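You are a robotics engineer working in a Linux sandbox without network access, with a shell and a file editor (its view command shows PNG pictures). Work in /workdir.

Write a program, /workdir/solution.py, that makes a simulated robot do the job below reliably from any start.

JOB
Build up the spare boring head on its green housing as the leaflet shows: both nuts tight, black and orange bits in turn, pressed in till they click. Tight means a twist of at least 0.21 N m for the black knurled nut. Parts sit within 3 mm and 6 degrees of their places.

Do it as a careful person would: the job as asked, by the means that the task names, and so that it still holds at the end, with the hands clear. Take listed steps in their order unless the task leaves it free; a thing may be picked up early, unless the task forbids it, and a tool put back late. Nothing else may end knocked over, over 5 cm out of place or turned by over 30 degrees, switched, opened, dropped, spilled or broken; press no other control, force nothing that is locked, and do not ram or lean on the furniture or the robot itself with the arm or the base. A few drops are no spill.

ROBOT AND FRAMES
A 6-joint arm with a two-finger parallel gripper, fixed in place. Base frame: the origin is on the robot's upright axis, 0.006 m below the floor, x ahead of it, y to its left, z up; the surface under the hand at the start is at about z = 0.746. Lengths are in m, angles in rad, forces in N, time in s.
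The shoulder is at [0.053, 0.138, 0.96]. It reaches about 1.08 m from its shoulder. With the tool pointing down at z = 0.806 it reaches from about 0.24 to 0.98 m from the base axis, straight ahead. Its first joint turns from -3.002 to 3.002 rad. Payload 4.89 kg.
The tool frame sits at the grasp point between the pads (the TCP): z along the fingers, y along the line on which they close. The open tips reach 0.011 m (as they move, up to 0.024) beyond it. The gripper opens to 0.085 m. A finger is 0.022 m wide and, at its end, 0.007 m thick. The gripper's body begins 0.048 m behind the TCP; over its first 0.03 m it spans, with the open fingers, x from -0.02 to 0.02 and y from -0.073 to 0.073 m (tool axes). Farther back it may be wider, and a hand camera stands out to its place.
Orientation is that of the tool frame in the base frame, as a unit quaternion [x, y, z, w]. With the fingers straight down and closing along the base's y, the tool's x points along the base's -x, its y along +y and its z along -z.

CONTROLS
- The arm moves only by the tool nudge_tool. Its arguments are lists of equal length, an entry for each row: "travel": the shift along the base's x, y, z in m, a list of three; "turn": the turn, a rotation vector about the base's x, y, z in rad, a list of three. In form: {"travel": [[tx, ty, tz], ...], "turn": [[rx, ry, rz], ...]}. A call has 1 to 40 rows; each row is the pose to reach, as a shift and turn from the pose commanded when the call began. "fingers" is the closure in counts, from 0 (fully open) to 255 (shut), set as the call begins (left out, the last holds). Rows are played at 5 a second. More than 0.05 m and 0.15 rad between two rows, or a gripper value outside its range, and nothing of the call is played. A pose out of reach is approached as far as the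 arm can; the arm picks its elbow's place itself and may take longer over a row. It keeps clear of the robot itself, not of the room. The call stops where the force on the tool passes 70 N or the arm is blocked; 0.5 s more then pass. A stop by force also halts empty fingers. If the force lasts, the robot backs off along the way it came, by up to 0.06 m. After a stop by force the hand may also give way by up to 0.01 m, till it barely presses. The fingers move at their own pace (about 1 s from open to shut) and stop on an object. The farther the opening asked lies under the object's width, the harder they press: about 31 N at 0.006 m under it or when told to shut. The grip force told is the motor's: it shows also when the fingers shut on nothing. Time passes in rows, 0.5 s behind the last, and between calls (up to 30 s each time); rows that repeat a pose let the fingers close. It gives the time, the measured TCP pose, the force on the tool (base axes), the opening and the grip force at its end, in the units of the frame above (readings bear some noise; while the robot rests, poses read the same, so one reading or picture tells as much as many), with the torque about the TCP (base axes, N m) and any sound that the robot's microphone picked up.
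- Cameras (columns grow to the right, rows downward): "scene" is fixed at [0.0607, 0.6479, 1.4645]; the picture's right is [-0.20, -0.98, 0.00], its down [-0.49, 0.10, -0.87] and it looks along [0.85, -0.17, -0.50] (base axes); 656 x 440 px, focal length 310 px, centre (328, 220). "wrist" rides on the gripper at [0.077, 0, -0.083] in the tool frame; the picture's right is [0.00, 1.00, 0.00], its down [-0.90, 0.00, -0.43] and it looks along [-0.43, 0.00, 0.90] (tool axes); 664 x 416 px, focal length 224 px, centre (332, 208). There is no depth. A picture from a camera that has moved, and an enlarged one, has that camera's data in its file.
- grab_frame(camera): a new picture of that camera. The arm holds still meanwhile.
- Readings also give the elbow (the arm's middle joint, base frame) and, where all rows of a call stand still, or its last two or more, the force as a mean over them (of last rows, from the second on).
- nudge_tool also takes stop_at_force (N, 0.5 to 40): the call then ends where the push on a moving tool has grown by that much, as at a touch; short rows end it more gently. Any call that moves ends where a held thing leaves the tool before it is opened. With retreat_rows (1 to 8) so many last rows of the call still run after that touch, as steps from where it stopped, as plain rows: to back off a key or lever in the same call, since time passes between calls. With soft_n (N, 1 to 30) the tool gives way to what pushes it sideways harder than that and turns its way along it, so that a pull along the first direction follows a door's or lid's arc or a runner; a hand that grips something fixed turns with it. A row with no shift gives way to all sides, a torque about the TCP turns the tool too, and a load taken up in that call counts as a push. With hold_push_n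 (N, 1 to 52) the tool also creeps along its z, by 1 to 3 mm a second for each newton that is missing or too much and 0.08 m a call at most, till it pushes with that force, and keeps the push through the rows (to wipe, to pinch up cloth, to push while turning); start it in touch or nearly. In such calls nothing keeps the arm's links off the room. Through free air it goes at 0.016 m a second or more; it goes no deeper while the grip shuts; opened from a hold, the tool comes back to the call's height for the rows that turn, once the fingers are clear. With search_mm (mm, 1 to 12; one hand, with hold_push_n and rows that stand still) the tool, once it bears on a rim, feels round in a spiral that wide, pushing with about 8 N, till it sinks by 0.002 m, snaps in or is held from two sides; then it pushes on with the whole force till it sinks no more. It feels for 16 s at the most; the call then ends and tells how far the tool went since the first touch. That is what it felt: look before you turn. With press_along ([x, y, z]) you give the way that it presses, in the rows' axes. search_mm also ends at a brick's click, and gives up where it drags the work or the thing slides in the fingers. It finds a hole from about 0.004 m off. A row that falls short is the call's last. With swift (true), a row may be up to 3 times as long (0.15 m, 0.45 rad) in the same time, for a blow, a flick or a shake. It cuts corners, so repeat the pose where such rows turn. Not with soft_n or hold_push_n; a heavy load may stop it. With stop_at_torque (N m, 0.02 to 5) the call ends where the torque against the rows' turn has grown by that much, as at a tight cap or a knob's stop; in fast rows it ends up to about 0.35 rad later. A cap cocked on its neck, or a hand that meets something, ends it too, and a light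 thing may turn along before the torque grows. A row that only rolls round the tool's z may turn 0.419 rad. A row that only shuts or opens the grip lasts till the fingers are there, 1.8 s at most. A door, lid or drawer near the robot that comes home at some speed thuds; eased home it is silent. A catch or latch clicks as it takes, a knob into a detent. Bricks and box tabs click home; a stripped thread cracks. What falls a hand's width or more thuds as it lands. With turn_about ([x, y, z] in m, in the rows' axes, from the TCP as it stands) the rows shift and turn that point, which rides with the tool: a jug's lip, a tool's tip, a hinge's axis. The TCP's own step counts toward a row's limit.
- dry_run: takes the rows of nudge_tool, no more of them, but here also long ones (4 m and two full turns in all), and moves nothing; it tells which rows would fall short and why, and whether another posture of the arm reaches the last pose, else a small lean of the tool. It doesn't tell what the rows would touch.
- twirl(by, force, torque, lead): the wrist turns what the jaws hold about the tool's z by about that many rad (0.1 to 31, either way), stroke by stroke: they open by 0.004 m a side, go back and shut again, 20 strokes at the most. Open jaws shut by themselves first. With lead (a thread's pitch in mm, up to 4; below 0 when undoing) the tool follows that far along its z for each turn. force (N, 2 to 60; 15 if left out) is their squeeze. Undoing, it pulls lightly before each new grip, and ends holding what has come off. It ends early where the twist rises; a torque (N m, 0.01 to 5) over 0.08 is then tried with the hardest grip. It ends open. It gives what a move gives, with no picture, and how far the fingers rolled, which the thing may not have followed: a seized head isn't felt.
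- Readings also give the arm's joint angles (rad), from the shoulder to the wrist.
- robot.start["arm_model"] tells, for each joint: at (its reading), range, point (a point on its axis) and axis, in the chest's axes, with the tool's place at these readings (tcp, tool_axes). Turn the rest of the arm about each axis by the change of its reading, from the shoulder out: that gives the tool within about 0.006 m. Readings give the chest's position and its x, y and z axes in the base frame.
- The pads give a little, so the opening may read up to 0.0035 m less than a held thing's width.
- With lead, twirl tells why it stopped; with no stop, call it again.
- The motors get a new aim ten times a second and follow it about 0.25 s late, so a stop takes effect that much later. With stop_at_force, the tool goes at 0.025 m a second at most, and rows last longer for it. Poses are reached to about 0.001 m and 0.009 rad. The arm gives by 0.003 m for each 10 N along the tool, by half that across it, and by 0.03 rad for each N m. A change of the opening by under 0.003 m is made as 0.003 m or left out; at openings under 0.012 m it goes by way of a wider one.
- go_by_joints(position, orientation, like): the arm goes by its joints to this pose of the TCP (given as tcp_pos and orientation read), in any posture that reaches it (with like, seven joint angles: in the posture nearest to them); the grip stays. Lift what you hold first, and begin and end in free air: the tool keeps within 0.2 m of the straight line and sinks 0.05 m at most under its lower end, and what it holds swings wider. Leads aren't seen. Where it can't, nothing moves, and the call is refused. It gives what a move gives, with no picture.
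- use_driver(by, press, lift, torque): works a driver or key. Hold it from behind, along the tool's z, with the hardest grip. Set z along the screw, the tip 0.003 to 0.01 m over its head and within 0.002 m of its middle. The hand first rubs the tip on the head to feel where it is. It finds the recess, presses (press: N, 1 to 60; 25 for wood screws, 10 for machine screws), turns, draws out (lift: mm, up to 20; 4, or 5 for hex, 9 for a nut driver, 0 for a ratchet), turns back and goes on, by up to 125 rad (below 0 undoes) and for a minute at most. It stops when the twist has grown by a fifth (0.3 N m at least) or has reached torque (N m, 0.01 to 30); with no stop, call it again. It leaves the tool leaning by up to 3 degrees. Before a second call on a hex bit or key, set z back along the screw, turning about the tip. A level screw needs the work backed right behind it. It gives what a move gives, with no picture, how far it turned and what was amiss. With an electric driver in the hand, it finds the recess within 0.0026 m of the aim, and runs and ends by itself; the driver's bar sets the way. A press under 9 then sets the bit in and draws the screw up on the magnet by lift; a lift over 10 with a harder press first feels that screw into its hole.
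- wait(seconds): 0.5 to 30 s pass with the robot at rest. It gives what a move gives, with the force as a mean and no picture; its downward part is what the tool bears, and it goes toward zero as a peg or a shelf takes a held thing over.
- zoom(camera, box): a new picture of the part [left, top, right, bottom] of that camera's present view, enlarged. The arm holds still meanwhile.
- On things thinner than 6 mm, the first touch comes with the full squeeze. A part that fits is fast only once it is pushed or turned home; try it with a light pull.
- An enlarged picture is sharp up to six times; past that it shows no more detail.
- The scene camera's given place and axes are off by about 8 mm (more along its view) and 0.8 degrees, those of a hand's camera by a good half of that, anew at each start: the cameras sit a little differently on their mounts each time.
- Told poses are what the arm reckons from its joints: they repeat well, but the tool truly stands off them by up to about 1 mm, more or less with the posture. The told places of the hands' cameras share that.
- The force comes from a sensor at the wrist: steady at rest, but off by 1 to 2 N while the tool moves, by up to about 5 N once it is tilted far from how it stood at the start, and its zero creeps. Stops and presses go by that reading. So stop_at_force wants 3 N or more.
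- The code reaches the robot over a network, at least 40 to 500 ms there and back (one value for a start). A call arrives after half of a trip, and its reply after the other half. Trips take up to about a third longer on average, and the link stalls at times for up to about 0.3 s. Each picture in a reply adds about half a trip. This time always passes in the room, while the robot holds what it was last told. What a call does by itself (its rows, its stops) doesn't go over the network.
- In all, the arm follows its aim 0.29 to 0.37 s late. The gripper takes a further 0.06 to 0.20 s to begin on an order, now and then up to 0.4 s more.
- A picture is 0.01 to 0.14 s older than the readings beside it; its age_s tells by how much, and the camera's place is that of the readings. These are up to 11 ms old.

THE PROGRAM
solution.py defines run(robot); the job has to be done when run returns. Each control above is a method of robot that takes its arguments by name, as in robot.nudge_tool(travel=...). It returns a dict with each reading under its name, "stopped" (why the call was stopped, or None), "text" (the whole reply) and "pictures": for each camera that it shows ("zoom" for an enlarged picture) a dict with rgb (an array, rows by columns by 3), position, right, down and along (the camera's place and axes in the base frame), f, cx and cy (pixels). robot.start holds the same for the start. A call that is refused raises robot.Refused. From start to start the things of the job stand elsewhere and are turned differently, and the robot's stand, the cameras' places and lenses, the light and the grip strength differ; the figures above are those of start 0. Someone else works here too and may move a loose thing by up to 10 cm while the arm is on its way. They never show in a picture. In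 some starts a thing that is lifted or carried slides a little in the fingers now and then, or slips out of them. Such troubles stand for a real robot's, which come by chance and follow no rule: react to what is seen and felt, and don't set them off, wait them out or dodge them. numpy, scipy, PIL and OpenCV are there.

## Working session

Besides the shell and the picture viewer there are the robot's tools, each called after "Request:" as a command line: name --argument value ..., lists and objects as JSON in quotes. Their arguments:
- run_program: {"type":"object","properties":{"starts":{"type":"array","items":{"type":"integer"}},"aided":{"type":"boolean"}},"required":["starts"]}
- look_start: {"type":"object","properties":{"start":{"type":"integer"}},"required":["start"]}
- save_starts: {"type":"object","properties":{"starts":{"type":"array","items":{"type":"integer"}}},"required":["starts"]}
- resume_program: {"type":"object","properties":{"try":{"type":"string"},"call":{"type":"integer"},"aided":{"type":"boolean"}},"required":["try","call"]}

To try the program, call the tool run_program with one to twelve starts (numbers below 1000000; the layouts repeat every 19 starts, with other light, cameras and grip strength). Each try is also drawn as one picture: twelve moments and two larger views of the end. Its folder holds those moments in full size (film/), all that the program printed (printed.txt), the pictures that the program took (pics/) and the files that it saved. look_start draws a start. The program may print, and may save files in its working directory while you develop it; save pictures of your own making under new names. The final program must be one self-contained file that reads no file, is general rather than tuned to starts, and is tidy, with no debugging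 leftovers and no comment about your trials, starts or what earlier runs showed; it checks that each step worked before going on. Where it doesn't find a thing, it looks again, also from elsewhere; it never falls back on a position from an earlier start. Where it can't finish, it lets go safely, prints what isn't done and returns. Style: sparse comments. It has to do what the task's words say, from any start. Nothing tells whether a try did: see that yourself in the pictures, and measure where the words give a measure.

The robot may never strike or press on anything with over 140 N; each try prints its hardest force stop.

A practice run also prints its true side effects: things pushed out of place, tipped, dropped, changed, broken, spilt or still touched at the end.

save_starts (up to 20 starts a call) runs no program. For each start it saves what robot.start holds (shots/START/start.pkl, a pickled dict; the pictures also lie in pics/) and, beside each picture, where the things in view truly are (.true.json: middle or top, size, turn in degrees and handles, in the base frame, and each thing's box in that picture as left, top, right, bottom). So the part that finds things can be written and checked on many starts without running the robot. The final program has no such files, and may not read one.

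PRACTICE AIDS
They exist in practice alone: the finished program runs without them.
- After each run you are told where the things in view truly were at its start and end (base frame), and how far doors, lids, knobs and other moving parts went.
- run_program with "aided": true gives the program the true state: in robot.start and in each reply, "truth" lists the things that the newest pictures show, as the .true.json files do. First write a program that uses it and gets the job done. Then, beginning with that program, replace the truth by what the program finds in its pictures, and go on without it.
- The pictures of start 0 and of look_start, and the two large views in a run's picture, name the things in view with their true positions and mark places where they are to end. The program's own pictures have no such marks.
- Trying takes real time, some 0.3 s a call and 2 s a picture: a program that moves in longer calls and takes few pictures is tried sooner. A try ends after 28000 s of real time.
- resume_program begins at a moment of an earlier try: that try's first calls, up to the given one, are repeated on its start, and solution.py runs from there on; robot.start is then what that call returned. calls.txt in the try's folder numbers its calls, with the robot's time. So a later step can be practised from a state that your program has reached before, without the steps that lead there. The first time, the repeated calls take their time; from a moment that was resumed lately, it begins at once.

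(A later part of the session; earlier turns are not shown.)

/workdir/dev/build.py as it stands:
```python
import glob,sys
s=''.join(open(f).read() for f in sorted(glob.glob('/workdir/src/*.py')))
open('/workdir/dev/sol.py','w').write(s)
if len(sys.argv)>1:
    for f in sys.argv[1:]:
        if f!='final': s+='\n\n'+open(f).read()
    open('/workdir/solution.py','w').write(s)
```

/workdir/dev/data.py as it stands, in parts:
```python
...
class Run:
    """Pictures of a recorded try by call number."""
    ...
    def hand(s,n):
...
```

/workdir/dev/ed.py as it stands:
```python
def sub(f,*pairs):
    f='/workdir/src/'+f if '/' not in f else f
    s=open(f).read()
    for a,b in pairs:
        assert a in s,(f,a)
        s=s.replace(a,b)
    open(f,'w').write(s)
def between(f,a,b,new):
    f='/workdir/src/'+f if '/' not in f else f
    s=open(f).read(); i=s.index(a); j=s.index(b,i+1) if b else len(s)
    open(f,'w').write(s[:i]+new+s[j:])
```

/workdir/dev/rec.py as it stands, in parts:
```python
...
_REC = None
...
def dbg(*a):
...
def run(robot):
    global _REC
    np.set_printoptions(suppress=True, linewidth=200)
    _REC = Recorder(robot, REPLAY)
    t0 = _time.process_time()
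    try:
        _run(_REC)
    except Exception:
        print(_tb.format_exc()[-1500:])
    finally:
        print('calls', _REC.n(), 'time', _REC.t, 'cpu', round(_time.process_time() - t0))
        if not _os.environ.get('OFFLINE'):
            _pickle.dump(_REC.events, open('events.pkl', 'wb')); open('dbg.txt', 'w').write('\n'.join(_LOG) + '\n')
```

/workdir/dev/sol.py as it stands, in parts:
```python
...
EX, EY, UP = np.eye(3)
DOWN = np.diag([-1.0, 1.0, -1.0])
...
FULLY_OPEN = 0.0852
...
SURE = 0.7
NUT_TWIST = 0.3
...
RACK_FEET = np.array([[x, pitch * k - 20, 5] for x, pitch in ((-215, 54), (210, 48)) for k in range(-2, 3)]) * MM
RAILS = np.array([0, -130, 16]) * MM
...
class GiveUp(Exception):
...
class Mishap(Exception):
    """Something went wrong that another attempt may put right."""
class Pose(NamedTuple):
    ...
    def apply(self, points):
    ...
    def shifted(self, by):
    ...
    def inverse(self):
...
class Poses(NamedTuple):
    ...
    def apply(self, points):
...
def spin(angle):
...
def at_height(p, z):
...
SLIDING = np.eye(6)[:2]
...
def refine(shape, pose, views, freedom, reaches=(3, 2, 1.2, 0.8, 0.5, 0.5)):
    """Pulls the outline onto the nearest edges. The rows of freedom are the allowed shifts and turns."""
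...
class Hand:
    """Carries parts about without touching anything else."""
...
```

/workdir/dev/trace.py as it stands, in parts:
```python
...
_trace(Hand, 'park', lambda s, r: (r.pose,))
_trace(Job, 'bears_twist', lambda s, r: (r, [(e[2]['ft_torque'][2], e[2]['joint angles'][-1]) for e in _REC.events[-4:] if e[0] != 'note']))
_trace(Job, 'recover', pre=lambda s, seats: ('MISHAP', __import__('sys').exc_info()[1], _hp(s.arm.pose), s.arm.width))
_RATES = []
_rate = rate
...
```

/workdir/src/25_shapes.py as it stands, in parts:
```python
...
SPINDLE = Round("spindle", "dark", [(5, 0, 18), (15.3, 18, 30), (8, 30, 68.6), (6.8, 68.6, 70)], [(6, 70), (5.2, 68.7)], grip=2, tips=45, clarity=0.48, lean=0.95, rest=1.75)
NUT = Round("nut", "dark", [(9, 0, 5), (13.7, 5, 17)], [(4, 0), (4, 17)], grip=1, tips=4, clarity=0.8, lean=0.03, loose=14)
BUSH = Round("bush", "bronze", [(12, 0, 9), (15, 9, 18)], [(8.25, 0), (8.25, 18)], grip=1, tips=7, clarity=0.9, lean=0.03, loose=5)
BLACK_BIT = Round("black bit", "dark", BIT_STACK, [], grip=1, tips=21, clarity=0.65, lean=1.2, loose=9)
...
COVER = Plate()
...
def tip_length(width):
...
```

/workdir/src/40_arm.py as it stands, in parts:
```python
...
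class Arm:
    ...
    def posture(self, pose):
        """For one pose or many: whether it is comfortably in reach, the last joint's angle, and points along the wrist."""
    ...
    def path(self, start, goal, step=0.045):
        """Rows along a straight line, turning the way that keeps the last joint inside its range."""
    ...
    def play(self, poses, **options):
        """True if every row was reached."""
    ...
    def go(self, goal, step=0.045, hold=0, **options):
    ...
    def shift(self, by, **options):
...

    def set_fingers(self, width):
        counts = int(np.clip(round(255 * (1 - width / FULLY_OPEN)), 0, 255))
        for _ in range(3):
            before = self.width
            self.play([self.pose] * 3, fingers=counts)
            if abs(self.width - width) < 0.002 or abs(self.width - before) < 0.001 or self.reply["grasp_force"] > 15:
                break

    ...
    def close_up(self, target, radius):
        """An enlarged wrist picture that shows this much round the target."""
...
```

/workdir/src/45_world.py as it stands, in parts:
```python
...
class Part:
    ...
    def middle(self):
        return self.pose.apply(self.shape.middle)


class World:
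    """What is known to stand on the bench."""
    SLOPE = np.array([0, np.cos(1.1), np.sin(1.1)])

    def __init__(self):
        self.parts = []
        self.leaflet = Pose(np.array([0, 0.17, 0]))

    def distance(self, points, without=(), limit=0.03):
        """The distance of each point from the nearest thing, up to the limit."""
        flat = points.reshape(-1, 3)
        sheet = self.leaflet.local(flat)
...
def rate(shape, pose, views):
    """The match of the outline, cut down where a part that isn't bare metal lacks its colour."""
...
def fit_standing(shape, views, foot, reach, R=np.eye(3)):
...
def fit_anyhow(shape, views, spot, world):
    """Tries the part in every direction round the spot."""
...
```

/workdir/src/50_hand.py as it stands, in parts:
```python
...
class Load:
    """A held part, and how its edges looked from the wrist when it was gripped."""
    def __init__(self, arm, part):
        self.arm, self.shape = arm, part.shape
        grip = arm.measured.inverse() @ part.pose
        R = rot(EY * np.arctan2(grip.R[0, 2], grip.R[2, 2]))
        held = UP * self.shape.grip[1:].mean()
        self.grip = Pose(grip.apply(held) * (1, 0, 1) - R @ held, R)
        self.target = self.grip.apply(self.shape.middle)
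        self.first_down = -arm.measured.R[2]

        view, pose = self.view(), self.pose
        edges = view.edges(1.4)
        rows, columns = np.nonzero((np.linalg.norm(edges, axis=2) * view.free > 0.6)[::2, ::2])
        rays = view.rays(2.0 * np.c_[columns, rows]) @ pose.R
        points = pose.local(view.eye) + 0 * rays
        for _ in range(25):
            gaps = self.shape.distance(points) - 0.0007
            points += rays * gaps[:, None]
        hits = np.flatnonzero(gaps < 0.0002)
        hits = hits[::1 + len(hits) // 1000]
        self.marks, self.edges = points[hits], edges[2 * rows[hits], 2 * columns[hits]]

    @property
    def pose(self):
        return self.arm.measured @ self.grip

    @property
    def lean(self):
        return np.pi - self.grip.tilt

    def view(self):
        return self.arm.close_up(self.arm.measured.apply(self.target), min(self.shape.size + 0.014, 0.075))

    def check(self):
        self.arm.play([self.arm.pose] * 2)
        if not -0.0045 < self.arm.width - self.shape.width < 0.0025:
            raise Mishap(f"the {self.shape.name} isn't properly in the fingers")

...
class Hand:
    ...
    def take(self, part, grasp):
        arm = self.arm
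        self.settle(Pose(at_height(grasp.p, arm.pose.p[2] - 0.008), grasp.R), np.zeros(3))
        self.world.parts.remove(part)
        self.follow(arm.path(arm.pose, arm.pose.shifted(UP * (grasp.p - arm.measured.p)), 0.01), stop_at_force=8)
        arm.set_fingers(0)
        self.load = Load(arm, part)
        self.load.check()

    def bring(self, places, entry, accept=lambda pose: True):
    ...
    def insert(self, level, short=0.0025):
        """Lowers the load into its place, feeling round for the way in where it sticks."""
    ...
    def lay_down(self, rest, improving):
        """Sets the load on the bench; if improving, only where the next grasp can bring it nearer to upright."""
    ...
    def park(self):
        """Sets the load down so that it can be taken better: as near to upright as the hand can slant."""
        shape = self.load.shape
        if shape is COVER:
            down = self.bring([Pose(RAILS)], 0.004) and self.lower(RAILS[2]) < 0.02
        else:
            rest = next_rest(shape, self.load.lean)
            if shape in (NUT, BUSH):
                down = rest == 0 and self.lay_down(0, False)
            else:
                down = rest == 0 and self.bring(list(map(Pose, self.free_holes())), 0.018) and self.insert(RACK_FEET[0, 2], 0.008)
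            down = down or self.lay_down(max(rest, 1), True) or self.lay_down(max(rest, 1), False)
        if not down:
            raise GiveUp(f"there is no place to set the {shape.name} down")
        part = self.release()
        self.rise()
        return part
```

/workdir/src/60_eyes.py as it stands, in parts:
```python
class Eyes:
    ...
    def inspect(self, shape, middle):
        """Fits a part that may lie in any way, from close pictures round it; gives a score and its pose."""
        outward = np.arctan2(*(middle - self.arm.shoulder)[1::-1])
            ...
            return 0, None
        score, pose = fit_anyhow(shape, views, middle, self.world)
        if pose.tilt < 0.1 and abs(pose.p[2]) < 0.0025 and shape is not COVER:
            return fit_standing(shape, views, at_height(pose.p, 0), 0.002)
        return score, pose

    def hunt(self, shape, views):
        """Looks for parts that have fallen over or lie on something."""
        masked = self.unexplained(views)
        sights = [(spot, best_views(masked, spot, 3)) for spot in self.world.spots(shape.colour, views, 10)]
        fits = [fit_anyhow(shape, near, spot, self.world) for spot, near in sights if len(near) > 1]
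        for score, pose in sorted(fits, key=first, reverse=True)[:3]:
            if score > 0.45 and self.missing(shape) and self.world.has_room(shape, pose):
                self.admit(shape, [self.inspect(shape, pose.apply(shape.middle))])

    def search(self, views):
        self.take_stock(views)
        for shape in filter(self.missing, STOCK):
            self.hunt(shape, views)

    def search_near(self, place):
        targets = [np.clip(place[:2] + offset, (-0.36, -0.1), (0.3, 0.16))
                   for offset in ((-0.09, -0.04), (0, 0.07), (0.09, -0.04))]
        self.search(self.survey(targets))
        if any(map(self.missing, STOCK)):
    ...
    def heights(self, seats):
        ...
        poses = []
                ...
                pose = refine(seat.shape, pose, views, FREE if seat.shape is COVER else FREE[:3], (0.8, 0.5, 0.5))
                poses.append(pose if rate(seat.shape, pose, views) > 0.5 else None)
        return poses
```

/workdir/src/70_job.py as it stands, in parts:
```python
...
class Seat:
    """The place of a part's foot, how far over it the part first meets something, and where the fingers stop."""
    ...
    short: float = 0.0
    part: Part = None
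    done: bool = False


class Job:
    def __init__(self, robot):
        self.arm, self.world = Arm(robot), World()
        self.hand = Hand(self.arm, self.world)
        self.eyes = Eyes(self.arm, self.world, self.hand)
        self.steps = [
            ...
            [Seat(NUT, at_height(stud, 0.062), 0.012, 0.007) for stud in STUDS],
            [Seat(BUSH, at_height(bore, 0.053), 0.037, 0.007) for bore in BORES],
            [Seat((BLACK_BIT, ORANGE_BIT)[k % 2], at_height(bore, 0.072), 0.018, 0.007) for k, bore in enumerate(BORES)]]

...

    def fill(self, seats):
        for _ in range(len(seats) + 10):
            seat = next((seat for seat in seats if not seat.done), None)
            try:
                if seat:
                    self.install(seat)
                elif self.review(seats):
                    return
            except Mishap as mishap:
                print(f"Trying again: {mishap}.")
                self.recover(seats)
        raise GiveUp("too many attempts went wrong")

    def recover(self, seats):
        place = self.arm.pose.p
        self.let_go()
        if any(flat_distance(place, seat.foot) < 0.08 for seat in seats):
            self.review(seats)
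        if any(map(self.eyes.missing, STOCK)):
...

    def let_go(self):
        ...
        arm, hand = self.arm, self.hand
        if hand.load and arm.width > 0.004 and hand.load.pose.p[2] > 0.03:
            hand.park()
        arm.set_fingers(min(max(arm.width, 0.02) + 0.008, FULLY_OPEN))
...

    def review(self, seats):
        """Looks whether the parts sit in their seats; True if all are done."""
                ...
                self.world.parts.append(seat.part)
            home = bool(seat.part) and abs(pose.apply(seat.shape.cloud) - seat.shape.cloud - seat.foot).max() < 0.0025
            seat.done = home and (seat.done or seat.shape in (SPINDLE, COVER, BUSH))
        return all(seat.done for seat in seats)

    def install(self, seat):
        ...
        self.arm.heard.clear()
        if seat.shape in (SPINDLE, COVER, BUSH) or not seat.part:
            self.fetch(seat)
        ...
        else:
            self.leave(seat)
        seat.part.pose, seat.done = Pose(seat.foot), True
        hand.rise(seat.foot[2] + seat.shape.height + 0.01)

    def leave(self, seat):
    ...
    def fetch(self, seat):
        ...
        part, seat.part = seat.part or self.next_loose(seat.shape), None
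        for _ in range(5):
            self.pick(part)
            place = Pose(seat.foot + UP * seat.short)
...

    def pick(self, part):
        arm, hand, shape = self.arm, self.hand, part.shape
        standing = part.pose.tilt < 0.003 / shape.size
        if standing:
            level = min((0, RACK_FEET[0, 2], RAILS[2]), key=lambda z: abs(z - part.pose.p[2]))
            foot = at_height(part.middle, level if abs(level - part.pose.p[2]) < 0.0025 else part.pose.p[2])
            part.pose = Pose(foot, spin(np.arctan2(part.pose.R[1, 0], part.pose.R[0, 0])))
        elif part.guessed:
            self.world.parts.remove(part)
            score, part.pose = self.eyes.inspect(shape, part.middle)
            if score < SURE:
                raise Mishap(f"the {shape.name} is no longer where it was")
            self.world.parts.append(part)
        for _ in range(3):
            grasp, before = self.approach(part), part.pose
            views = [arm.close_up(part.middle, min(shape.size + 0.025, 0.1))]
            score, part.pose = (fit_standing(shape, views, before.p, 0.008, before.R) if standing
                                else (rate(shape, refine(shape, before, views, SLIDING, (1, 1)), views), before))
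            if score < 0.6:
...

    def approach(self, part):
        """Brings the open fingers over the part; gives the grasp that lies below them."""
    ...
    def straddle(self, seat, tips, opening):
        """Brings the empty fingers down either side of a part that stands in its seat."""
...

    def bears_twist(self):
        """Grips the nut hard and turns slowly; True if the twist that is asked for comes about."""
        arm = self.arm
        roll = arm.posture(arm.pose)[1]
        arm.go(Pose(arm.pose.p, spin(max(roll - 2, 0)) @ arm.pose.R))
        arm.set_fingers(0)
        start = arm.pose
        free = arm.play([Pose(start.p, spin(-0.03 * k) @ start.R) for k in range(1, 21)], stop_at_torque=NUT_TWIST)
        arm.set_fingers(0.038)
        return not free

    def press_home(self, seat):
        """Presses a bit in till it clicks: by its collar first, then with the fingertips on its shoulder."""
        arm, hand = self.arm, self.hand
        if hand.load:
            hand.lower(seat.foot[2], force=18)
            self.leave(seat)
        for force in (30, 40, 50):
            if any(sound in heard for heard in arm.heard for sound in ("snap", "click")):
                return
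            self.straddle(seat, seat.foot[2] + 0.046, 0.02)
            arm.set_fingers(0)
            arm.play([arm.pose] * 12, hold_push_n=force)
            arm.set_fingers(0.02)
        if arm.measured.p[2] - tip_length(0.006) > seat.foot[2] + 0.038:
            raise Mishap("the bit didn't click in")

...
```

```bash
cd /workdir; python3 - <<'E' && python3 dev/build.py && timeout 300 python3 dev/t20.py 1 1
import sys; sys.path.insert(0,'dev')
from ed import *
sub('60_eyes.py',('pose, views) > 0.5 else None','pose, views) > 0.42 else None'),
('''        if pose.tilt < 0.1 and abs(pose.p[2]) < 0.0025 and shape is not COVER:
            return fit_standing(shape, views, at_height(pose.p, 0), 0.002)
        return score, pose
''','''        return score, pose

    def refind(self, part):
        self.world.parts.remove(part)
        score, pose = self.inspect(part.shape, part.middle)
        if score < SURE:
            raise Mishap(f"the {part.shape.name} is no longer where it was")
        part.pose, part.guessed = pose, False
        self.world.parts.append(part)

    def confirm(self, part):
        """A last look from just over the part; gives its pose, or None if it isn't as expected."""
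        shape, pose = part.shape, part.pose
        views = [self.arm.close_up(part.middle, min(shape.size + 0.025, 0.1))]
        if not part.stands:
            return pose if rate(shape, refine(shape, pose, views, SLIDING, (1, 1)), views) > 0.55 else None
        ways = [pose, pose @ Pose(UP * shape.height, DOWN)] if shape in (NUT, BUSH) else [pose]
        score, pose = max((fit_standing(shape, views, way.p, 0.008, way.R) for way in ways), key=first)
        return pose if score > 0.6 else None
'''),
('''        score, pose = fit_anyhow(shape, views, middle, self.world)
        return score, pose
''','''        return fit_anyhow(shape, views, middle, self.world)
'''))
sub('45_world.py',('''        return self.pose.apply(self.shape.middle)
''','''        return self.pose.apply(self.shape.middle)

    @property
    def stands(self):
        """Whether it rests square on one of its ends."""
        return np.sin(self.pose.tilt) < 0.003 / self.shape.size

    def square_up(self):
        low = self.pose.apply(np.array([[0], [self.shape.height]]) * UP)[:, 2].min()
        level = min((0, RACK_FEET[0, 2], RAILS[2]), key=lambda z: abs(z - low))
        pose = Pose(at_height(self.middle, level if abs(level - low) < 0.002 else low),
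                    spin(np.arctan2(self.pose.R[1, 0], self.pose.R[0, 0])))
        self.pose = pose if self.pose.tilt < 1 or self.shape is COVER else pose @ Pose(UP * self.shape.height, DOWN)
'''))
sub('50_hand.py',('''        self.arm, self.shape = arm, part.shape
''','''        self.arm, self.shape, self.width = arm, part.shape, part.shape.width
        self.check()
'''),
('''        if not -0.0045 < self.arm.width - self.shape.width < 0.0025:
''','''        if not max(self.width - 0.0045, 0.002) < self.arm.width < self.width + 0.0025:
'''),
('''        self.load = Load(arm, part)
        self.load.check()
''','''        self.load = Load(arm, part)
'''),
('''            down = down or self.lay_down(max(rest, 1), True) or self.lay_down(max(rest, 1), False)
''','''            down = down or any(self.lay_down(k, improving) for k in range(max(rest, 1), 3) for improving in (True, False))
'''))
between('70_job.py','    def fill(','    def recover','''    def fill(self, seats):
        upset = False
        for _ in range(20):
            try:
                if upset:
                    self.recover(seats)
                upset = False
                for seat in seats:
                    if not seat.done:
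                        self.install(seat)
                if self.review(seats):
                    return
            except Mishap as mishap:
                print(f"Trying again: {mishap}.")
                upset = True
        raise GiveUp("too many attempts went wrong")

''')
sub('70_job.py',('''        if hand.load and arm.width > 0.004 and hand.load.pose.p[2] > 0.03:
            hand.park()''','''        if hand.load and arm.width > 0.003:
            hand.load.width = arm.width
            hand.park()'''),
('''    part: Part = None
''','''    slack: float = 0.0025
    part: Part = None
'''),
('0.037, 0.007) for','0.037, 0.007, 0.0012) for'),
('''            home = bool(seat.part) and abs(pose.apply(seat.shape.cloud) - seat.shape.cloud - seat.foot).max() < 0.0025
            seat.done = home and (''','''            seat.done = seat.is_filled() and ('''),
('''    done: bool = False
''','''    done: bool = False

    def is_filled(self):
        if not self.part:
            return False
        errors = self.part.pose.apply(self.shape.cloud) - self.shape.cloud - self.foot
        return abs(errors).max() < 0.0028 and errors[:, 2].max() < self.slack
'''),
('''if seat.shape in (SPINDLE, COVER, BUSH) or not seat.part:''','''if seat.shape in (SPINDLE, COVER) or not seat.part:'''),
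('''        else:
            self.leave(seat)
''','''        elif hand.load:
            self.leave(seat)
        else:
            self.twist_home(seat)
'''),
('for _ in range(5):\n            self.pick','for _ in range(7):\n            self.pick'))
between('70_job.py','    def pick(','    def approach','''    def pick(self, part):
        if part.guessed and not part.stands:
            self.eyes.refind(part)
        for _ in range(4):
            if part.stands:
                part.square_up()
            grasp, before = self.approach(part), part.pose
            seen = self.eyes.confirm(part)
            if not seen:
                self.eyes.refind(part)
                continue
            part.pose = seen
            if np.linalg.norm(seen.p - before.p) < 0.0025:
                return self.hand.take(part, seen @ before.inverse() @ grasp)
        self.world.parts.remove(part)
        raise Mishap(f"the {part.shape.name} can't be seen clearly")

''')
between('70_job.py','    def bears_twist(','    def press_home','''    def bears_twist(self):
        """Grips the nut hard and turns it little by little; True once the wrist feels the twist that makes it tight."""
        arm = self.arm
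        arm.turn(max(arm.posture(arm.pose)[1] - 2, 0), hold=2)
        zero = arm.twist
        arm.set_fingers(0)
        for _ in range(25):
            lacking = NUT_TWIST - (arm.twist - zero)
            if lacking < 0.02:
                break
            arm.turn(-0.003 - 0.04 * lacking)
        arm.set_fingers(0.038)
        return lacking < 0.05

    def twist_home(self, seat):
        """Eases a bush that binds in the cover down, by twisting it to and fro under a light push."""
        arm = self.arm
        self.straddle(seat, max(seat.part.pose.p[2], seat.foot[2]) + 0.0115, 0.038)
        arm.set_fingers(0)
        sweep = 0.44 * np.sin(np.linspace(0, 2 * np.pi, 21))
        arm.play([Pose(arm.pose.p, spin(angle) @ arm.pose.R) for angle in sweep], hold_push_n=8)
        arm.shift(UP * (seat.foot[2] + 0.008 + tip_length(BUSH.width) - arm.pose.p[2]), step=0.003, stop_at_force=12)
        arm.set_fingers(0.037)
        seat.slack = Seat.slack

''')
sub('40_arm.py',('''    @property
    def width(self):''','''    @property
    def twist(self):
        """The torque against a clockwise turn."""
        return self.reply["ft_torque"][2]

    @property
    def width(self):'''),
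('''    def set_fingers(''','''    def turn(self, angle, **options):
        return self.go(Pose(self.pose.p, spin(angle) @ self.pose.R), **options)

    def set_fingers('''))
sub('25_shapes.py',('lean=0.03, loose=5','lean=0.03, loose=11'))
E
python3 - <<'E'
import sys; sys.path.insert(0,'/workdir/dev')
from data import *
r=Run('runs/013_start0')
for n in range(295,309): e=r.ev[n]; print(n,e[0],{k:v for k,v in e[1].items() if k not in('travel','turn')},e[2].get('time'),e[2].get('ft_torque'),e[2].get('width'),(r.hand(n).p*1000).round(1))
print(r.ev[302][2]['text']); print(r.ev[297][2]['text'][-500:])
E
```

```text
6 1s sp(-256,142 t100 sl40 ln60 c5.7) sp
7 0s sp(-75,98 t60 sl17 ln60 c5.1) sp
3 1s nu(-55,-152 t180 sl45 ln135 c8.2) nu(-15,-150 t90 sl45 ln45 c11.8) nu
5 3s bu(-168,-25 t180 sl30 ln150 c6.5) bu(-365,-45 t180 sl45 ln135 c11.5) bu(-365,-45 t90 sl52 ln38 c11.2) bu
1 0s bu(67,107 t80 sl58 ln22 c4.6) bu
14 1s bl(150,-124 t97 sl8 ln105 c7.3) bl(-365,-115 t90 sl22 ln67 c11.4)
13 0s bl
295 nudge_tool {} 316.0 [-0.25, 0.05, 0.01] 0.0276 [-112.1   -0.3   98.3]
296 twirl {'by': 6, 'lead': 1.5, 'torque': 0.3} 336.0 [-0.32, -0.02, 0.0] 0.0417 [-112.1   -0.7   97.4]
297 nudge_tool {} 336.9 [-0.27, -0.06, 0.02] 0.0417 [-111.7    0.5   95.3]
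298 twirl {'by': 20, 'lead': 1.5, 'torque': 0.3} 399.3 [-0.27, 0.01, 0.0] 0.0411 [-112.6   -0.1   92.4]
299 nudge_tool {} 400.2 [-0.33, -0.03, 0.0] 0.0411 [-111.5   -0.3   95.5]
300 twirl {'by': 20, 'lead': 1.5, 'torque': 0.3} 462.4 [-0.31, 0.0, 0.01] 0.0411 [-111.9   -0.5   93. ]
301 nudge_tool {} 463.3 [-0.33, 0.05, -0.01] 0.0411 [-112.1   -0.3   96. ]
302 twirl {'by': 20, 'lead': 1.5, 'torque': 0.3} 484.3 [-0.38, 0.0, 0.0] 0.0417 [-112.    -0.4   96.2]
303 nudge_tool {} 485.2 [-0.39, 0.01, -0.01] 0.0417 [-112.    -0.4   96.2]
304 nudge_tool {} 486.1 [-0.36, 0.02, 0.0] 0.0417 [-112.    -0.4   96.2]
305 nudge_tool {'fingers': 255} 487.8 [-0.55, -0.02, 0.08] 0.0267 [-112.    -0.4   96.2]
306 nudge_tool {'stop_at_torque': 0.3} 488.9 [-0.3, 0.04, -0.2] 0.0273 [-112.    -0.4   96.2]
307 nudge_tool {'fingers': 141} 490.4 [-0.28, 0.06, -0.01] 0.0384 [-112.    -0.5   96.2]
308 nudge_tool {} 491.3 [-0.35, 0.08, -0.01] 0.0384 [-112.    -0.7  112.1]
time: 484.3
tcp_pos: [0.6771, 0.4373, 0.8423]
orientation: [-0.263, 0.965, 0.0, -0.002]
ft_force: [0.1, 2.7, 1.2]
mean force: [0.26, 2.65, 1.48]
ft_torque: [-0.38, 0.0, 0.0]
width: 0.0417
grasp_force: 0.1
joint angles: [0.438, 0.773, 0.0, 1.274, 2.044, 1.571, -0.094]
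elbow: [0.3261, 0.1321, 1.2641]
chest position: [0.0, 0.0, 0.96]
chest axes: [[1.0, 0.0, 0.0], [0.0, 1.0, 0.0], [0.0, 0.0, 1.0]]
fingers rolled: 0.157
strokes: 2
stopped: the twist at the wrist rose to the torque asked for
time: 336.9
tcp_pos: [0.678, 0.437, 0.8414]
orientation: [0.87, 0.493, -0.003, -0.001]
ft_force: [-0.3, 1.8, 1.2]
ft_torque: [-0.27, -0.06, 0.02]
width: 0.0417
grasp_force: 0.0
joint angles: [0.436, 0.777, 0.0, 1.269, 2.04, 1.567, 2.546]
elbow: [0.3269, 0.1319, 1.263]
joints allow a turn about the tool's z of: [0.524, -5.585]
chest position: [0.0, 0.0, 0.96]
chest axes: [[1.0, 0.0, 0.0], [0.0, 1.0, 0.0], [0.0, 0.0, 1.0]]
```

```bash
cd /workdir; cat > dev/drop.py <<'E'
# development only: lets parts fall to practise the recovery
DROP = {'spindle': .3, 'cover': .7, 'nut': .3, 'bush': .25, 'black bit': .5, 'orange bit': .5}
_rng = np.random.default_rng()
_follow, _take0 = Hand.follow, Hand.take
def _take1(s, part, grasp):
    _take0(s, part, grasp)
    s.leg = 0; s.drop_at = int(_rng.random() < .3) if _rng.random() < DROP[part.shape.name] and part.pose.tilt < .01 and not getattr(s, 'dropped', 0) else -1
    s.dropped = 0
def _follow1(s, poses, **o):
    if s.load:
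        s.leg += 1
        if s.leg - 1 == s.drop_at:
            _follow(s, poses[:1 + _rng.integers(len(poses))] if s.drop_at else poses, **o)
            dbg('DROPPING', s.load.shape.name, s.load.pose); s.dropped = 1
            s.arm.play([s.arm.pose.shifted(np.r_[_rng.normal(0, .002, 2), 0]) for _ in range(4)], fingers=int(255 * (1 - (s.load.shape.width + .004) / FULLY_OPEN)))
            s.arm.set_fingers(0); s.load.check()
    return _follow(s, poses, **o)
Hand.follow, Hand.take = _follow1, _take1
BUDGET = 2400
E
python3 - <<'E'
import sys; sys.path.insert(0,'/workdir/dev')
from ed import *
sub('dev/trace.py',("[(e[2]['ft_torque'][2], e[2]['joint angles'][-1]) for e in _REC.events[-4:] if e[0] != 'note']","[(e[2]['ft_torque'][2], e[2]['joint angles'][-1]) for e in _REC.events[-8:] if e[0] != 'note']"),
("('MISHAP', __import__('sys').exc_info()[1], _hp","('MISHAP', _WHY[-1], _hp"),
("_RATES = []","_WHY = []\nMishap.__init__ = lambda s, why: _WHY.append(why)\n_trace(Eyes, 'confirm', lambda s, r, p: (r, np.round(_RATES[-2:], 2)))\n_trace(Job, 'twist_home', lambda s, r, seat: ([round((e[2]['tcp_pos'][2] - s.arm.frame[2]) * 1000, 1) for e in _REC.events[-5:] if e[0] != 'note'],))\n_RATES = []"))
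sub('dev/rec.py',("print('calls',","print(_os.getcwd()[-30:], 'calls',"))
E
python3 dev/build.py dev/rec.py dev/trace.py dev/drop.py
```

```text
(no output)
```

Request:
run_program --starts '[0,5,12,15,16,17]' --aided true

```text
start 0: the program ran to its end; ended at 1727 s after 1291 calls; force stops 0; side effects: none; picture: runs/014_start0/film.png
truly, at the start (base frame, m): geared spindle middle [0.768, 0.612, 0.781], turned -112.0 degrees; geared spindle middle [0.777, 0.353, 0.781], turned -75.0 degrees; geared spindle middle [0.627, 0.448, 0.781], turned -87.0 degrees; geared spindle middle [0.782, 0.689, 0.781], turned -92.0 degrees; geared spindle middle [0.684, 0.579, 0.781], turned 43.0 degrees; head cover middle [0.543, 0.33, 0.767], turned -92.0 degrees; bronze bush middle [0.819, 0.07, 0.755], turned 64.0 degrees; bronze bush middle [0.478, 0.298, 0.755], turned -97.0 degrees; bronze bush middle [0.65, 0.027, 0.755], turned 51.0 degrees; bronze bush middle [0.605, 0.26, 0.755], turned 92.0 degrees; bronze bush middle [0.769, 0.179, 0.755], turned -158.0 degrees; black knurled nut middle [0.583, 0.717, 0.754], turned 152.0 degrees; black knurled nut middle [0.781, 0.472, 0.754], turned -73.0 degrees; black boring bit middle [0.549, 0.12, 0.788], turned -92.0 degrees; orange boring bit middle [0.693, 0.114, 0.788], turned -92.0 degrees; black boring bit middle [0.597, 0.118, 0.788], turned -92.0 degrees
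truly, at the end (base frame, m): geared spindle middle [0.676, 0.389, 0.801], turned -174.0 degrees; geared spindle middle [0.671, 0.293, 0.801], turned -128.0 degrees; geared spindle middle [0.67, 0.261, 0.801], turned -102.0 degrees; geared spindle middle [0.674, 0.357, 0.801], turned -51.0 degrees; geared spindle middle [0.673, 0.325, 0.801], turned 22.0 degrees; head cover middle [0.673, 0.325, 0.803], turned -92.0 degrees; bronze bush middle [0.672, 0.293, 0.808], turned 157.0 degrees; bronze bush middle [0.676, 0.389, 0.808], turned -43.0 degrees; bronze bush middle [0.675, 0.357, 0.808], turned 102.0 degrees; bronze bush middle [0.622, 0.287, 0.761], turned -93.0 degrees; bronze bush middle [0.673, 0.325, 0.808], turned -137.0 degrees; black knurled nut middle [0.677, 0.437, 0.816], turned 114.0 degrees; black knurled nut middle [0.669, 0.213, 0.816], turned -80.0 degrees; black boring bit middle [0.549, 0.12, 0.788], turned -92.0 degrees; orange boring bit middle [0.693, 0.114, 0.788], turned -92.0 degrees; black boring bit middle [0.597, 0.118, 0.788], turned -92.0 degrees
Trying again: the spindle isn't properly in the fingers.
Trying again: the cover isn't properly in the fingers.
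Trying again: the nut isn't properly in the fingers.
Trying again: the nut isn't properly in the fingers.
Trying again: the bush isn't properly in the fingers.
Trying again: the bush isn't properly in the fingers.
Trying again: the bush isn't properly in the fingers.
Stopping: no bush was found where the hand can take it.
Not fitted: 1 x bush, 3 x black bit, 2 x orange bit
/workdir/runs/014_start0 calls 1291 time 1727.1 cpu 127

start 5: the program ran to its end; ended at 1869 s after 1296 calls; force stops 0; side effects: none; picture: runs/014_start5/film.png
truly, at the start (base frame, m): geared spindle middle [0.414, 0.431, 0.779], turned -14.0 degrees; geared spindle middle [0.773, 0.461, 0.779], turned -179.0 degrees; geared spindle middle [0.537, 0.653, 0.779], turned 20.0 degrees; geared spindle middle [0.542, 0.595, 0.779], turned -49.0 degrees; geared spindle middle [0.524, 0.524, 0.779], turned -126.0 degrees; head cover middle [0.475, 0.23, 0.765], turned -87.0 degrees; bronze bush middle [0.689, 0.184, 0.754], turned 132.0 degrees; bronze bush middle [0.78, 0.092, 0.754], turned -79.0 degrees; bronze bush middle [0.696, 0.252, 0.754], turned -180.0 degrees; bronze bush middle [0.68, -0.08, 0.754], turned -112.0 degrees; bronze bush middle [0.748, 0.201, 0.754], turned 93.0 degrees; black knurled nut middle [0.694, 0.396, 0.753], turned -12.0 degrees; black knurled nut middle [0.768, 0.302, 0.753], turned -75.0 degrees; black boring bit middle [0.5, 0.021, 0.786], turned -87.0 degrees; orange boring bit middle [0.644, 0.029, 0.786], turned -87.0 degrees; black boring bit middle [0.548, 0.024, 0.786], turned -87.0 degrees
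truly, at the end (base frame, m): geared spindle middle [0.608, 0.174, 0.799], turned -71.0 degrees; geared spindle middle [0.603, 0.269, 0.799], turned -111.0 degrees; geared spindle middle [0.605, 0.237, 0.799], turned -14.0 degrees; geared spindle middle [0.602, 0.301, 0.799], turned 21.0 degrees; geared spindle middle [0.607, 0.206, 0.799], turned 174.0 degrees; head cover middle [0.605, 0.237, 0.801], turned -87.0 degrees; bronze bush middle [0.736, 0.234, 0.759], turned -176.0 degrees; bronze bush middle [0.605, 0.237, 0.806], turned -59.0 degrees; bronze bush middle [0.602, 0.301, 0.814], turned -171.0 degrees; bronze bush middle [0.788, -0.062, 0.76], turned -177.0 degrees; bronze bush middle [0.603, 0.269, 0.814], turned 92.0 degrees; black knurled nut middle [0.599, 0.349, 0.815], turned -24.0 degrees; black knurled nut middle [0.611, 0.125, 0.815], turned -84.0 degrees; black boring bit middle [0.5, 0.021, 0.786], turned -87.0 degrees; orange boring bit middle [0.644, 0.029, 0.786], turned -87.0 degrees; black boring bit middle [0.548, 0.024, 0.786], turned -87.0 degrees
Trying again: the spindle isn't properly in the fingers.
Trying again: the spindle isn't properly in the fingers.
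Trying again: the spindle isn't properly in the fingers.
Trying again: the cover isn't properly in the fingers.
Trying again: the bush isn't properly in the fingers.
Trying again: the bush is no longer where it was.
Trying again: the bush isn't properly in the fingers.
Trying again: the bush is no longer where it was.
Stopping: no bush was found where the hand can take it.
Not fitted: 2 x bush, 3 x black bit, 2 x orange bit
/workdir/runs/014_start5 calls 1296 time 1869.0 cpu 118

start 12: the program ran to its end; ended at 2401 s after 1200 calls; force stops 0; side effects: head bit is still touched; picture: runs/014_start12/film.png
truly, at the start (base frame, m): geared spindle middle [0.174, 0.621, 0.776], turned 153.0 degrees; geared spindle middle [0.087, 0.304, 0.776], turned -157.0 degrees; geared spindle middle [0.439, 0.482, 0.776], turned 120.0 degrees; geared spindle middle [0.156, 0.25, 0.776], turned -119.0 degrees; geared spindle middle [0.548, 0.58, 0.776], turned 170.0 degrees; head cover middle [0.467, 0.304, 0.762], turned 3.0 degrees; bronze bush middle [0.685, 0.608, 0.75], turned 121.0 degrees; bronze bush middle [0.664, 0.261, 0.75], turned -11.0 degrees; bronze bush middle [0.561, 0.239, 0.75], turned -170.0 degrees; bronze bush middle [0.801, 0.552, 0.75], turned -111.0 degrees; bronze bush middle [0.55, 0.525, 0.75], turned -39.0 degrees; black knurled nut middle [0.117, 0.533, 0.749], turned 62.0 degrees; black knurled nut middle [0.436, 0.543, 0.749], turned -10.0 degrees; black boring bit middle [0.676, 0.33, 0.783], turned 3.0 degrees; orange boring bit middle [0.668, 0.473, 0.783], turned 3.0 degrees; black boring bit middle [0.674, 0.378, 0.783], turned 3.0 degrees
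truly, at the end (base frame, m): geared spindle middle [0.46, 0.434, 0.796], turned 119.0 degrees; geared spindle middle [0.492, 0.436, 0.796], turned 175.0 degrees; geared spindle middle [0.428, 0.432, 0.796], turned 54.0 degrees; geared spindle middle [0.524, 0.438, 0.796], turned -123.0 degrees; geared spindle middle [0.396, 0.431, 0.796], turned 121.0 degrees; head cover middle [0.46, 0.434, 0.798], turned 3.0 degrees; bronze bush middle [0.492, 0.436, 0.802], turned 120.0 degrees; bronze bush middle [0.428, 0.432, 0.802], turned -102.0 degrees; bronze bush middle [0.396, 0.431, 0.802], turned -115.0 degrees; bronze bush middle [0.524, 0.438, 0.802], turned 33.0 degrees; bronze bush middle [0.461, 0.434, 0.804], turned -102.0 degrees; black knurled nut middle [0.348, 0.428, 0.811], turned -2.0 degrees; black knurled nut middle [0.572, 0.44, 0.811], turned -32.0 degrees; black boring bit middle [0.396, 0.431, 0.85], turned 63.0 degrees; black boring bit middle [0.674, 0.378, 0.783], turned 3.0 degrees; orange boring bit middle [0.428, 0.432, 0.875], turned 33.0 degrees
Trying again: the spindle isn't properly in the fingers.
Trying again: the spindle isn't properly in the fingers.
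Trying again: the nut isn't properly in the fingers.
Trying again: the nut isn't properly in the fingers.
Trying again: the bush isn't properly in the fingers.
Trying again: the bush is no longer where it was.
Trying again: the black bit isn't properly in the fingers.
Trying again: the orange bit isn't properly in the fingers.
run
    job.build()
    ~~~~~~~~~^^
  File "solution.py", line 1375, in build
    self.fill(seats)
    ~~~~~~~~~^^^^^^^
  File "solution.py", line 1386, in fill
    self.install(seat)
    ~~~~~~~~~~~~^^^^^^
  File "solution.py", line 1427, in install
    self.fetch(seat)
    ~~~~~~~~~~^^^^^^
  File "solution.py", line 1451, in fetch
    if self.hand.load.lean < seat.shape.lean + 0.03 and self.hand.bring([place], seat.entry - seat.short):
                                                        ~~~~~~~~~~~~~~~^^^^^^^^^^^^^^^^^^^^^^^^^^^^^^^^^^
  File "solution.py", line 1098, in bring
    self.settle(goal.shifted(UP * (entry + 0.006)), self.load.grip.p)
    ~~~~~~~~~~~^^^^^^^^^^^^^^^^^^^^^^^^^^^^^^^^^^^^^^^^^^^^^^^^^^^^^^
  File "solution.py", line 1652, in g
    r = f(self, *a, **k)
  File "solution.py", line 1038, in settle
    self.follow(self.arm.path(self.arm.pose, aim.shifted(UP * 0.0015 * (3 - k)), 0.01))
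    ~~~~~~~~~~~^^^^^^^^^^^^^^^^^^^^^^^^^^^^^^^^^^^^^^^^^^^^^^^^^^^^^^^^^^^^^^^^^^^^^^^^
  File "solution.py", line 1709, in _follow1
    return _follow(s, poses, **o)
  File "solution.py", line 1023, in follow
    if not self.arm.play(poses, **options):
           ~~~~~~~~~~~~~^^^^^^^^^^^^^^^^^^
  File "solution.py", line 663, in play
    reply = self.robot.nudge_tool(**self.rows(chunk), **options)
  File "solution.py", line 1606, in call
    if s.t > BUDGET: raise RuntimeError('dev budget')
                     ^^^^^^^^^^^^^^^^^^^^^^^^^^^^^^^^
RuntimeError: dev budget

/workdir/runs/014_start12 calls 1200 time 2401.2 cpu 63

start 15: the program ran to its end; ended at 1056 s after 792 calls; force stops 0; side effects: none; picture: runs/014_start15/film.png
truly, at the start (base frame, m): geared spindle middle [0.538, 0.657, 0.779], turned 178.0 degrees; geared spindle middle [0.665, 0.535, 0.767], turned -147.0 degrees; geared spindle middle [0.827, 0.404, 0.779], turned 172.0 degrees; geared spindle middle [0.783, 0.298, 0.779], turned -164.0 degrees; geared spindle middle [0.778, 0.458, 0.779], turned -174.0 degrees; head cover middle [0.563, 0.364, 0.765], turned -86.0 degrees; bronze bush middle [0.708, 0.056, 0.753], turned -15.0 degrees; bronze bush middle [0.548, 0.036, 0.753], turned 151.0 degrees; bronze bush middle [0.851, 0.24, 0.753], turned 142.0 degrees; bronze bush middle [0.633, 0.352, 0.753], turned -148.0 degrees; bronze bush middle [0.786, 0.243, 0.753], turned 51.0 degrees; black knurled nut middle [0.57, 0.74, 0.752], turned 122.0 degrees; black knurled nut middle [0.833, 0.486, 0.752], turned -156.0 degrees; black boring bit middle [0.593, 0.156, 0.786], turned -86.0 degrees; orange boring bit middle [0.737, 0.167, 0.786], turned -86.0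 degrees; black boring bit middle [0.641, 0.16, 0.786], turned -86.0 degrees
truly, at the end (base frame, m): geared spindle middle [0.696, 0.342, 0.799], turned 153.0 degrees; geared spindle middle [0.688, 0.438, 0.799], turned -126.0 degrees; geared spindle middle [0.691, 0.406, 0.799], turned 177.0 degrees; geared spindle middle [0.698, 0.31, 0.799], turned -159.0 degrees; geared spindle middle [0.693, 0.374, 0.799], turned 178.0 degrees; head cover middle [0.693, 0.374, 0.801], turned -86.0 degrees; bronze bush middle [0.708, 0.056, 0.753], turned -15.0 degrees; bronze bush middle [0.548, 0.036, 0.753], turned 151.0 degrees; bronze bush middle [0.851, 0.24, 0.753], turned 142.0 degrees; bronze bush middle [0.633, 0.352, 0.753], turned -148.0 degrees; bronze bush middle [0.786, 0.243, 0.753], turned 51.0 degrees; black knurled nut middle [0.685, 0.486, 0.814], turned 93.0 degrees; black knurled nut middle [0.537, 0.383, 0.758], turned -145.0 degrees; black boring bit middle [0.593, 0.156, 0.786], turned -86.0 degrees; orange boring bit middle [0.737, 0.167, 0.786], turned -86.0 degrees; black boring bit middle [0.641, 0.16, 0.786], turned -86.0 degrees
Trying again: the spindle can't be seen clearly.
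Trying again: the nut isn't properly in the fingers.
Trying again: the nut is no longer where it was.
Stopping: no nut was found where the hand can take it.
Not fitted: 1 x nut, 5 x bush, 3 x black bit, 2 x orange bit
/workdir/runs/014_start15 calls 792 time 1056.1 cpu 84

start 16: the program ran to its end; ended at 1819 s after 1400 calls; force stops 0; side effects: none; picture: runs/014_start16/film.png
truly, at the start (base frame, m): geared spindle middle [0.394, 0.236, 0.771], turned 147.0 degrees; geared spindle middle [0.773, 0.44, 0.771], turned -20.0 degrees; geared spindle middle [0.725, 0.216, 0.771], turned -121.0 degrees; geared spindle middle [0.765, 0.368, 0.771], turned 123.0 degrees; geared spindle middle [0.687, 0.312, 0.771], turned -4.0 degrees; head cover middle [0.461, 0.219, 0.757], turned -92.0 degrees; bronze bush middle [0.684, -0.084, 0.745], turned 18.0 degrees; bronze bush middle [0.391, 0.086, 0.745], turned -136.0 degrees; bronze bush middle [0.508, 0.055, 0.745], turned -105.0 degrees; bronze bush middle [0.403, -0.015, 0.745], turned 36.0 degrees; bronze bush middle [0.517, -0.106, 0.745], turned -96.0 degrees; black knurled nut middle [0.601, 0.555, 0.745], turned 71.0 degrees; black knurled nut middle [0.578, 0.491, 0.745], turned 131.0 degrees; black boring bit middle [0.467, 0.009, 0.778], turned -92.0 degrees; orange boring bit middle [0.61, 0.003, 0.778], turned -92.0 degrees; black boring bit middle [0.515, 0.007, 0.778], turned -92.0 degrees
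truly, at the end (base frame, m): geared spindle middle [0.591, 0.214, 0.791], turned 66.0 degrees; geared spindle middle [0.594, 0.278, 0.791], turned -31.0 degrees; geared spindle middle [0.588, 0.15, 0.791], turned -125.0 degrees; geared spindle middle [0.593, 0.246, 0.791], turned 112.0 degrees; geared spindle middle [0.59, 0.182, 0.791], turned -15.0 degrees; head cover middle [0.591, 0.214, 0.793], turned -92.0 degrees; bronze bush middle [0.684, -0.084, 0.745], turned 18.0 degrees; bronze bush middle [0.391, 0.086, 0.745], turned -136.0 degrees; bronze bush middle [0.508, 0.055, 0.745], turned -105.0 degrees; bronze bush middle [0.403, -0.015, 0.745], turned 36.0 degrees; bronze bush middle [0.517, -0.106, 0.745], turned -96.0 degrees; black knurled nut middle [0.596, 0.326, 0.807], turned 41.0 degrees; black knurled nut middle [0.585, 0.37, 0.752], turned -129.0 degrees; black boring bit middle [0.467, 0.009, 0.778], turned -92.0 degrees; orange boring bit middle [0.61, 0.003, 0.778], turned -92.0 degrees; black boring bit middle [0.515, 0.007, 0.778], turned -92.0 degrees
Trying again: the spindle isn't properly in the fingers.
Trying again: the spindle isn't properly in the fingers.
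Trying again: the cover isn't properly in the fingers.
Trying again: the nut isn't properly in the fingers.
Trying again: the nut is no longer where it was.
Trying again: the nut is no longer where it was.
Trying again: the nut is no longer where it was.
Trying again: the nut is no longer where it was.
Trying again: the nut is no longer where it was.
Trying again: the nut is no longer where it was.
Trying again: the nut is no longer where it was.
Trying again: the nut is no longer where it was.
Trying again: the nut is no longer where it was.
Trying again: the nut is no longer where it was.
Trying again: the nut is no longer where it was.
Trying again: the nut is no longer where it was.
Trying again: the nut is no longer where it was.
Trying again: the nut is no longer where it was.
Trying again: the nut is no longer where it was.
Trying again: the nut is no longer where it was.
Trying again: the nut is no longer where it was.
Trying again: the nut is no longer where it was.
Trying again: the nut is no longer where it was.
Stopping: too many attempts went wrong.
Not fitted: 1 x nut, 5 x bush, 3 x black bit, 2 x orange bit
/workdir/runs/014_start16 calls 1400 time 1819.2 cpu 92

start 17: the program ran to its end; ended at 2129 s after 1335 calls; force stops 0; side effects: none; picture: runs/014_start17/film.png
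truly, at the start (base frame, m): geared spindle middle [0.542, 0.714, 0.781], turned 109.0 degrees; geared spindle middle [0.415, 0.455, 0.781], turned 121.0 degrees; geared spindle middle [0.645, 0.465, 0.781], turned -50.0 degrees; geared spindle middle [0.502, 0.604, 0.781], turned 45.0 degrees; geared spindle middle [0.621, 0.635, 0.781], turned 62.0 degrees; head cover middle [0.482, 0.306, 0.767], turned -90.0 degrees; bronze bush middle [0.663, 0.022, 0.756], turned 162.0 degrees; bronze bush middle [0.68, 0.246, 0.756], turned -161.0 degrees; bronze bush middle [0.712, 0.149, 0.756], turned -47.0 degrees; bronze bush middle [0.662, -0.042, 0.756], turned 41.0 degrees; bronze bush middle [0.737, 0.357, 0.756], turned -142.0 degrees; black knurled nut middle [0.545, 0.462, 0.755], turned -40.0 degrees; black knurled nut middle [0.756, 0.581, 0.755], turned 43.0 degrees; black boring bit middle [0.495, 0.096, 0.788], turned -90.0 degrees; orange boring bit middle [0.639, 0.096, 0.788], turned -90.0 degrees; black boring bit middle [0.543, 0.096, 0.788], turned -90.0 degrees
truly, at the end (base frame, m): geared spindle middle [0.612, 0.338, 0.801], turned 53.0 degrees; geared spindle middle [0.612, 0.37, 0.801], turned 81.0 degrees; geared spindle middle [0.612, 0.242, 0.801], turned -69.0 degrees; geared spindle middle [0.612, 0.274, 0.801], turned 21.0 degrees; geared spindle middle [0.612, 0.306, 0.801], turned 56.0 degrees; head cover middle [0.612, 0.306, 0.803], turned -90.0 degrees; bronze bush middle [0.612, 0.274, 0.808], turned 125.0 degrees; bronze bush middle [0.612, 0.306, 0.812], turned -107.0 degrees; bronze bush middle [0.612, 0.37, 0.814], turned -17.0 degrees; bronze bush middle [0.834, 0.026, 0.76], turned 109.0 degrees; bronze bush middle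 [0.612, 0.338, 0.808], turned -146.0 degrees; black knurled nut middle [0.611, 0.194, 0.817], turned 30.0 degrees; black knurled nut middle [0.612, 0.418, 0.817], turned 30.0 degrees; black boring bit middle [0.495, 0.096, 0.788], turned -90.0 degrees; orange boring bit middle [0.639, 0.096, 0.788], turned -90.0 degrees; black boring bit middle [0.543, 0.096, 0.788], turned -90.0 degrees
Trying again: the spindle isn't properly in the fingers.
Trying again: the spindle isn't properly in the fingers.
Trying again: the spindle isn't properly in the fingers.
Trying again: the cover isn't properly in the fingers.
Trying again: the nut isn't properly in the fingers.
Trying again: the nut isn't properly in the fingers.
Trying again: the bush isn't properly in the fingers.
Trying again: the bush isn't properly in the fingers.
Trying again: the bush isn't properly in the fingers.
Stopping: no bush was found where the hand can take it.
Not fitted: 1 x bush, 3 x black bit, 2 x orange bit
/workdir/runs/014_start17 calls 1335 time 2128.6 cpu 101
```

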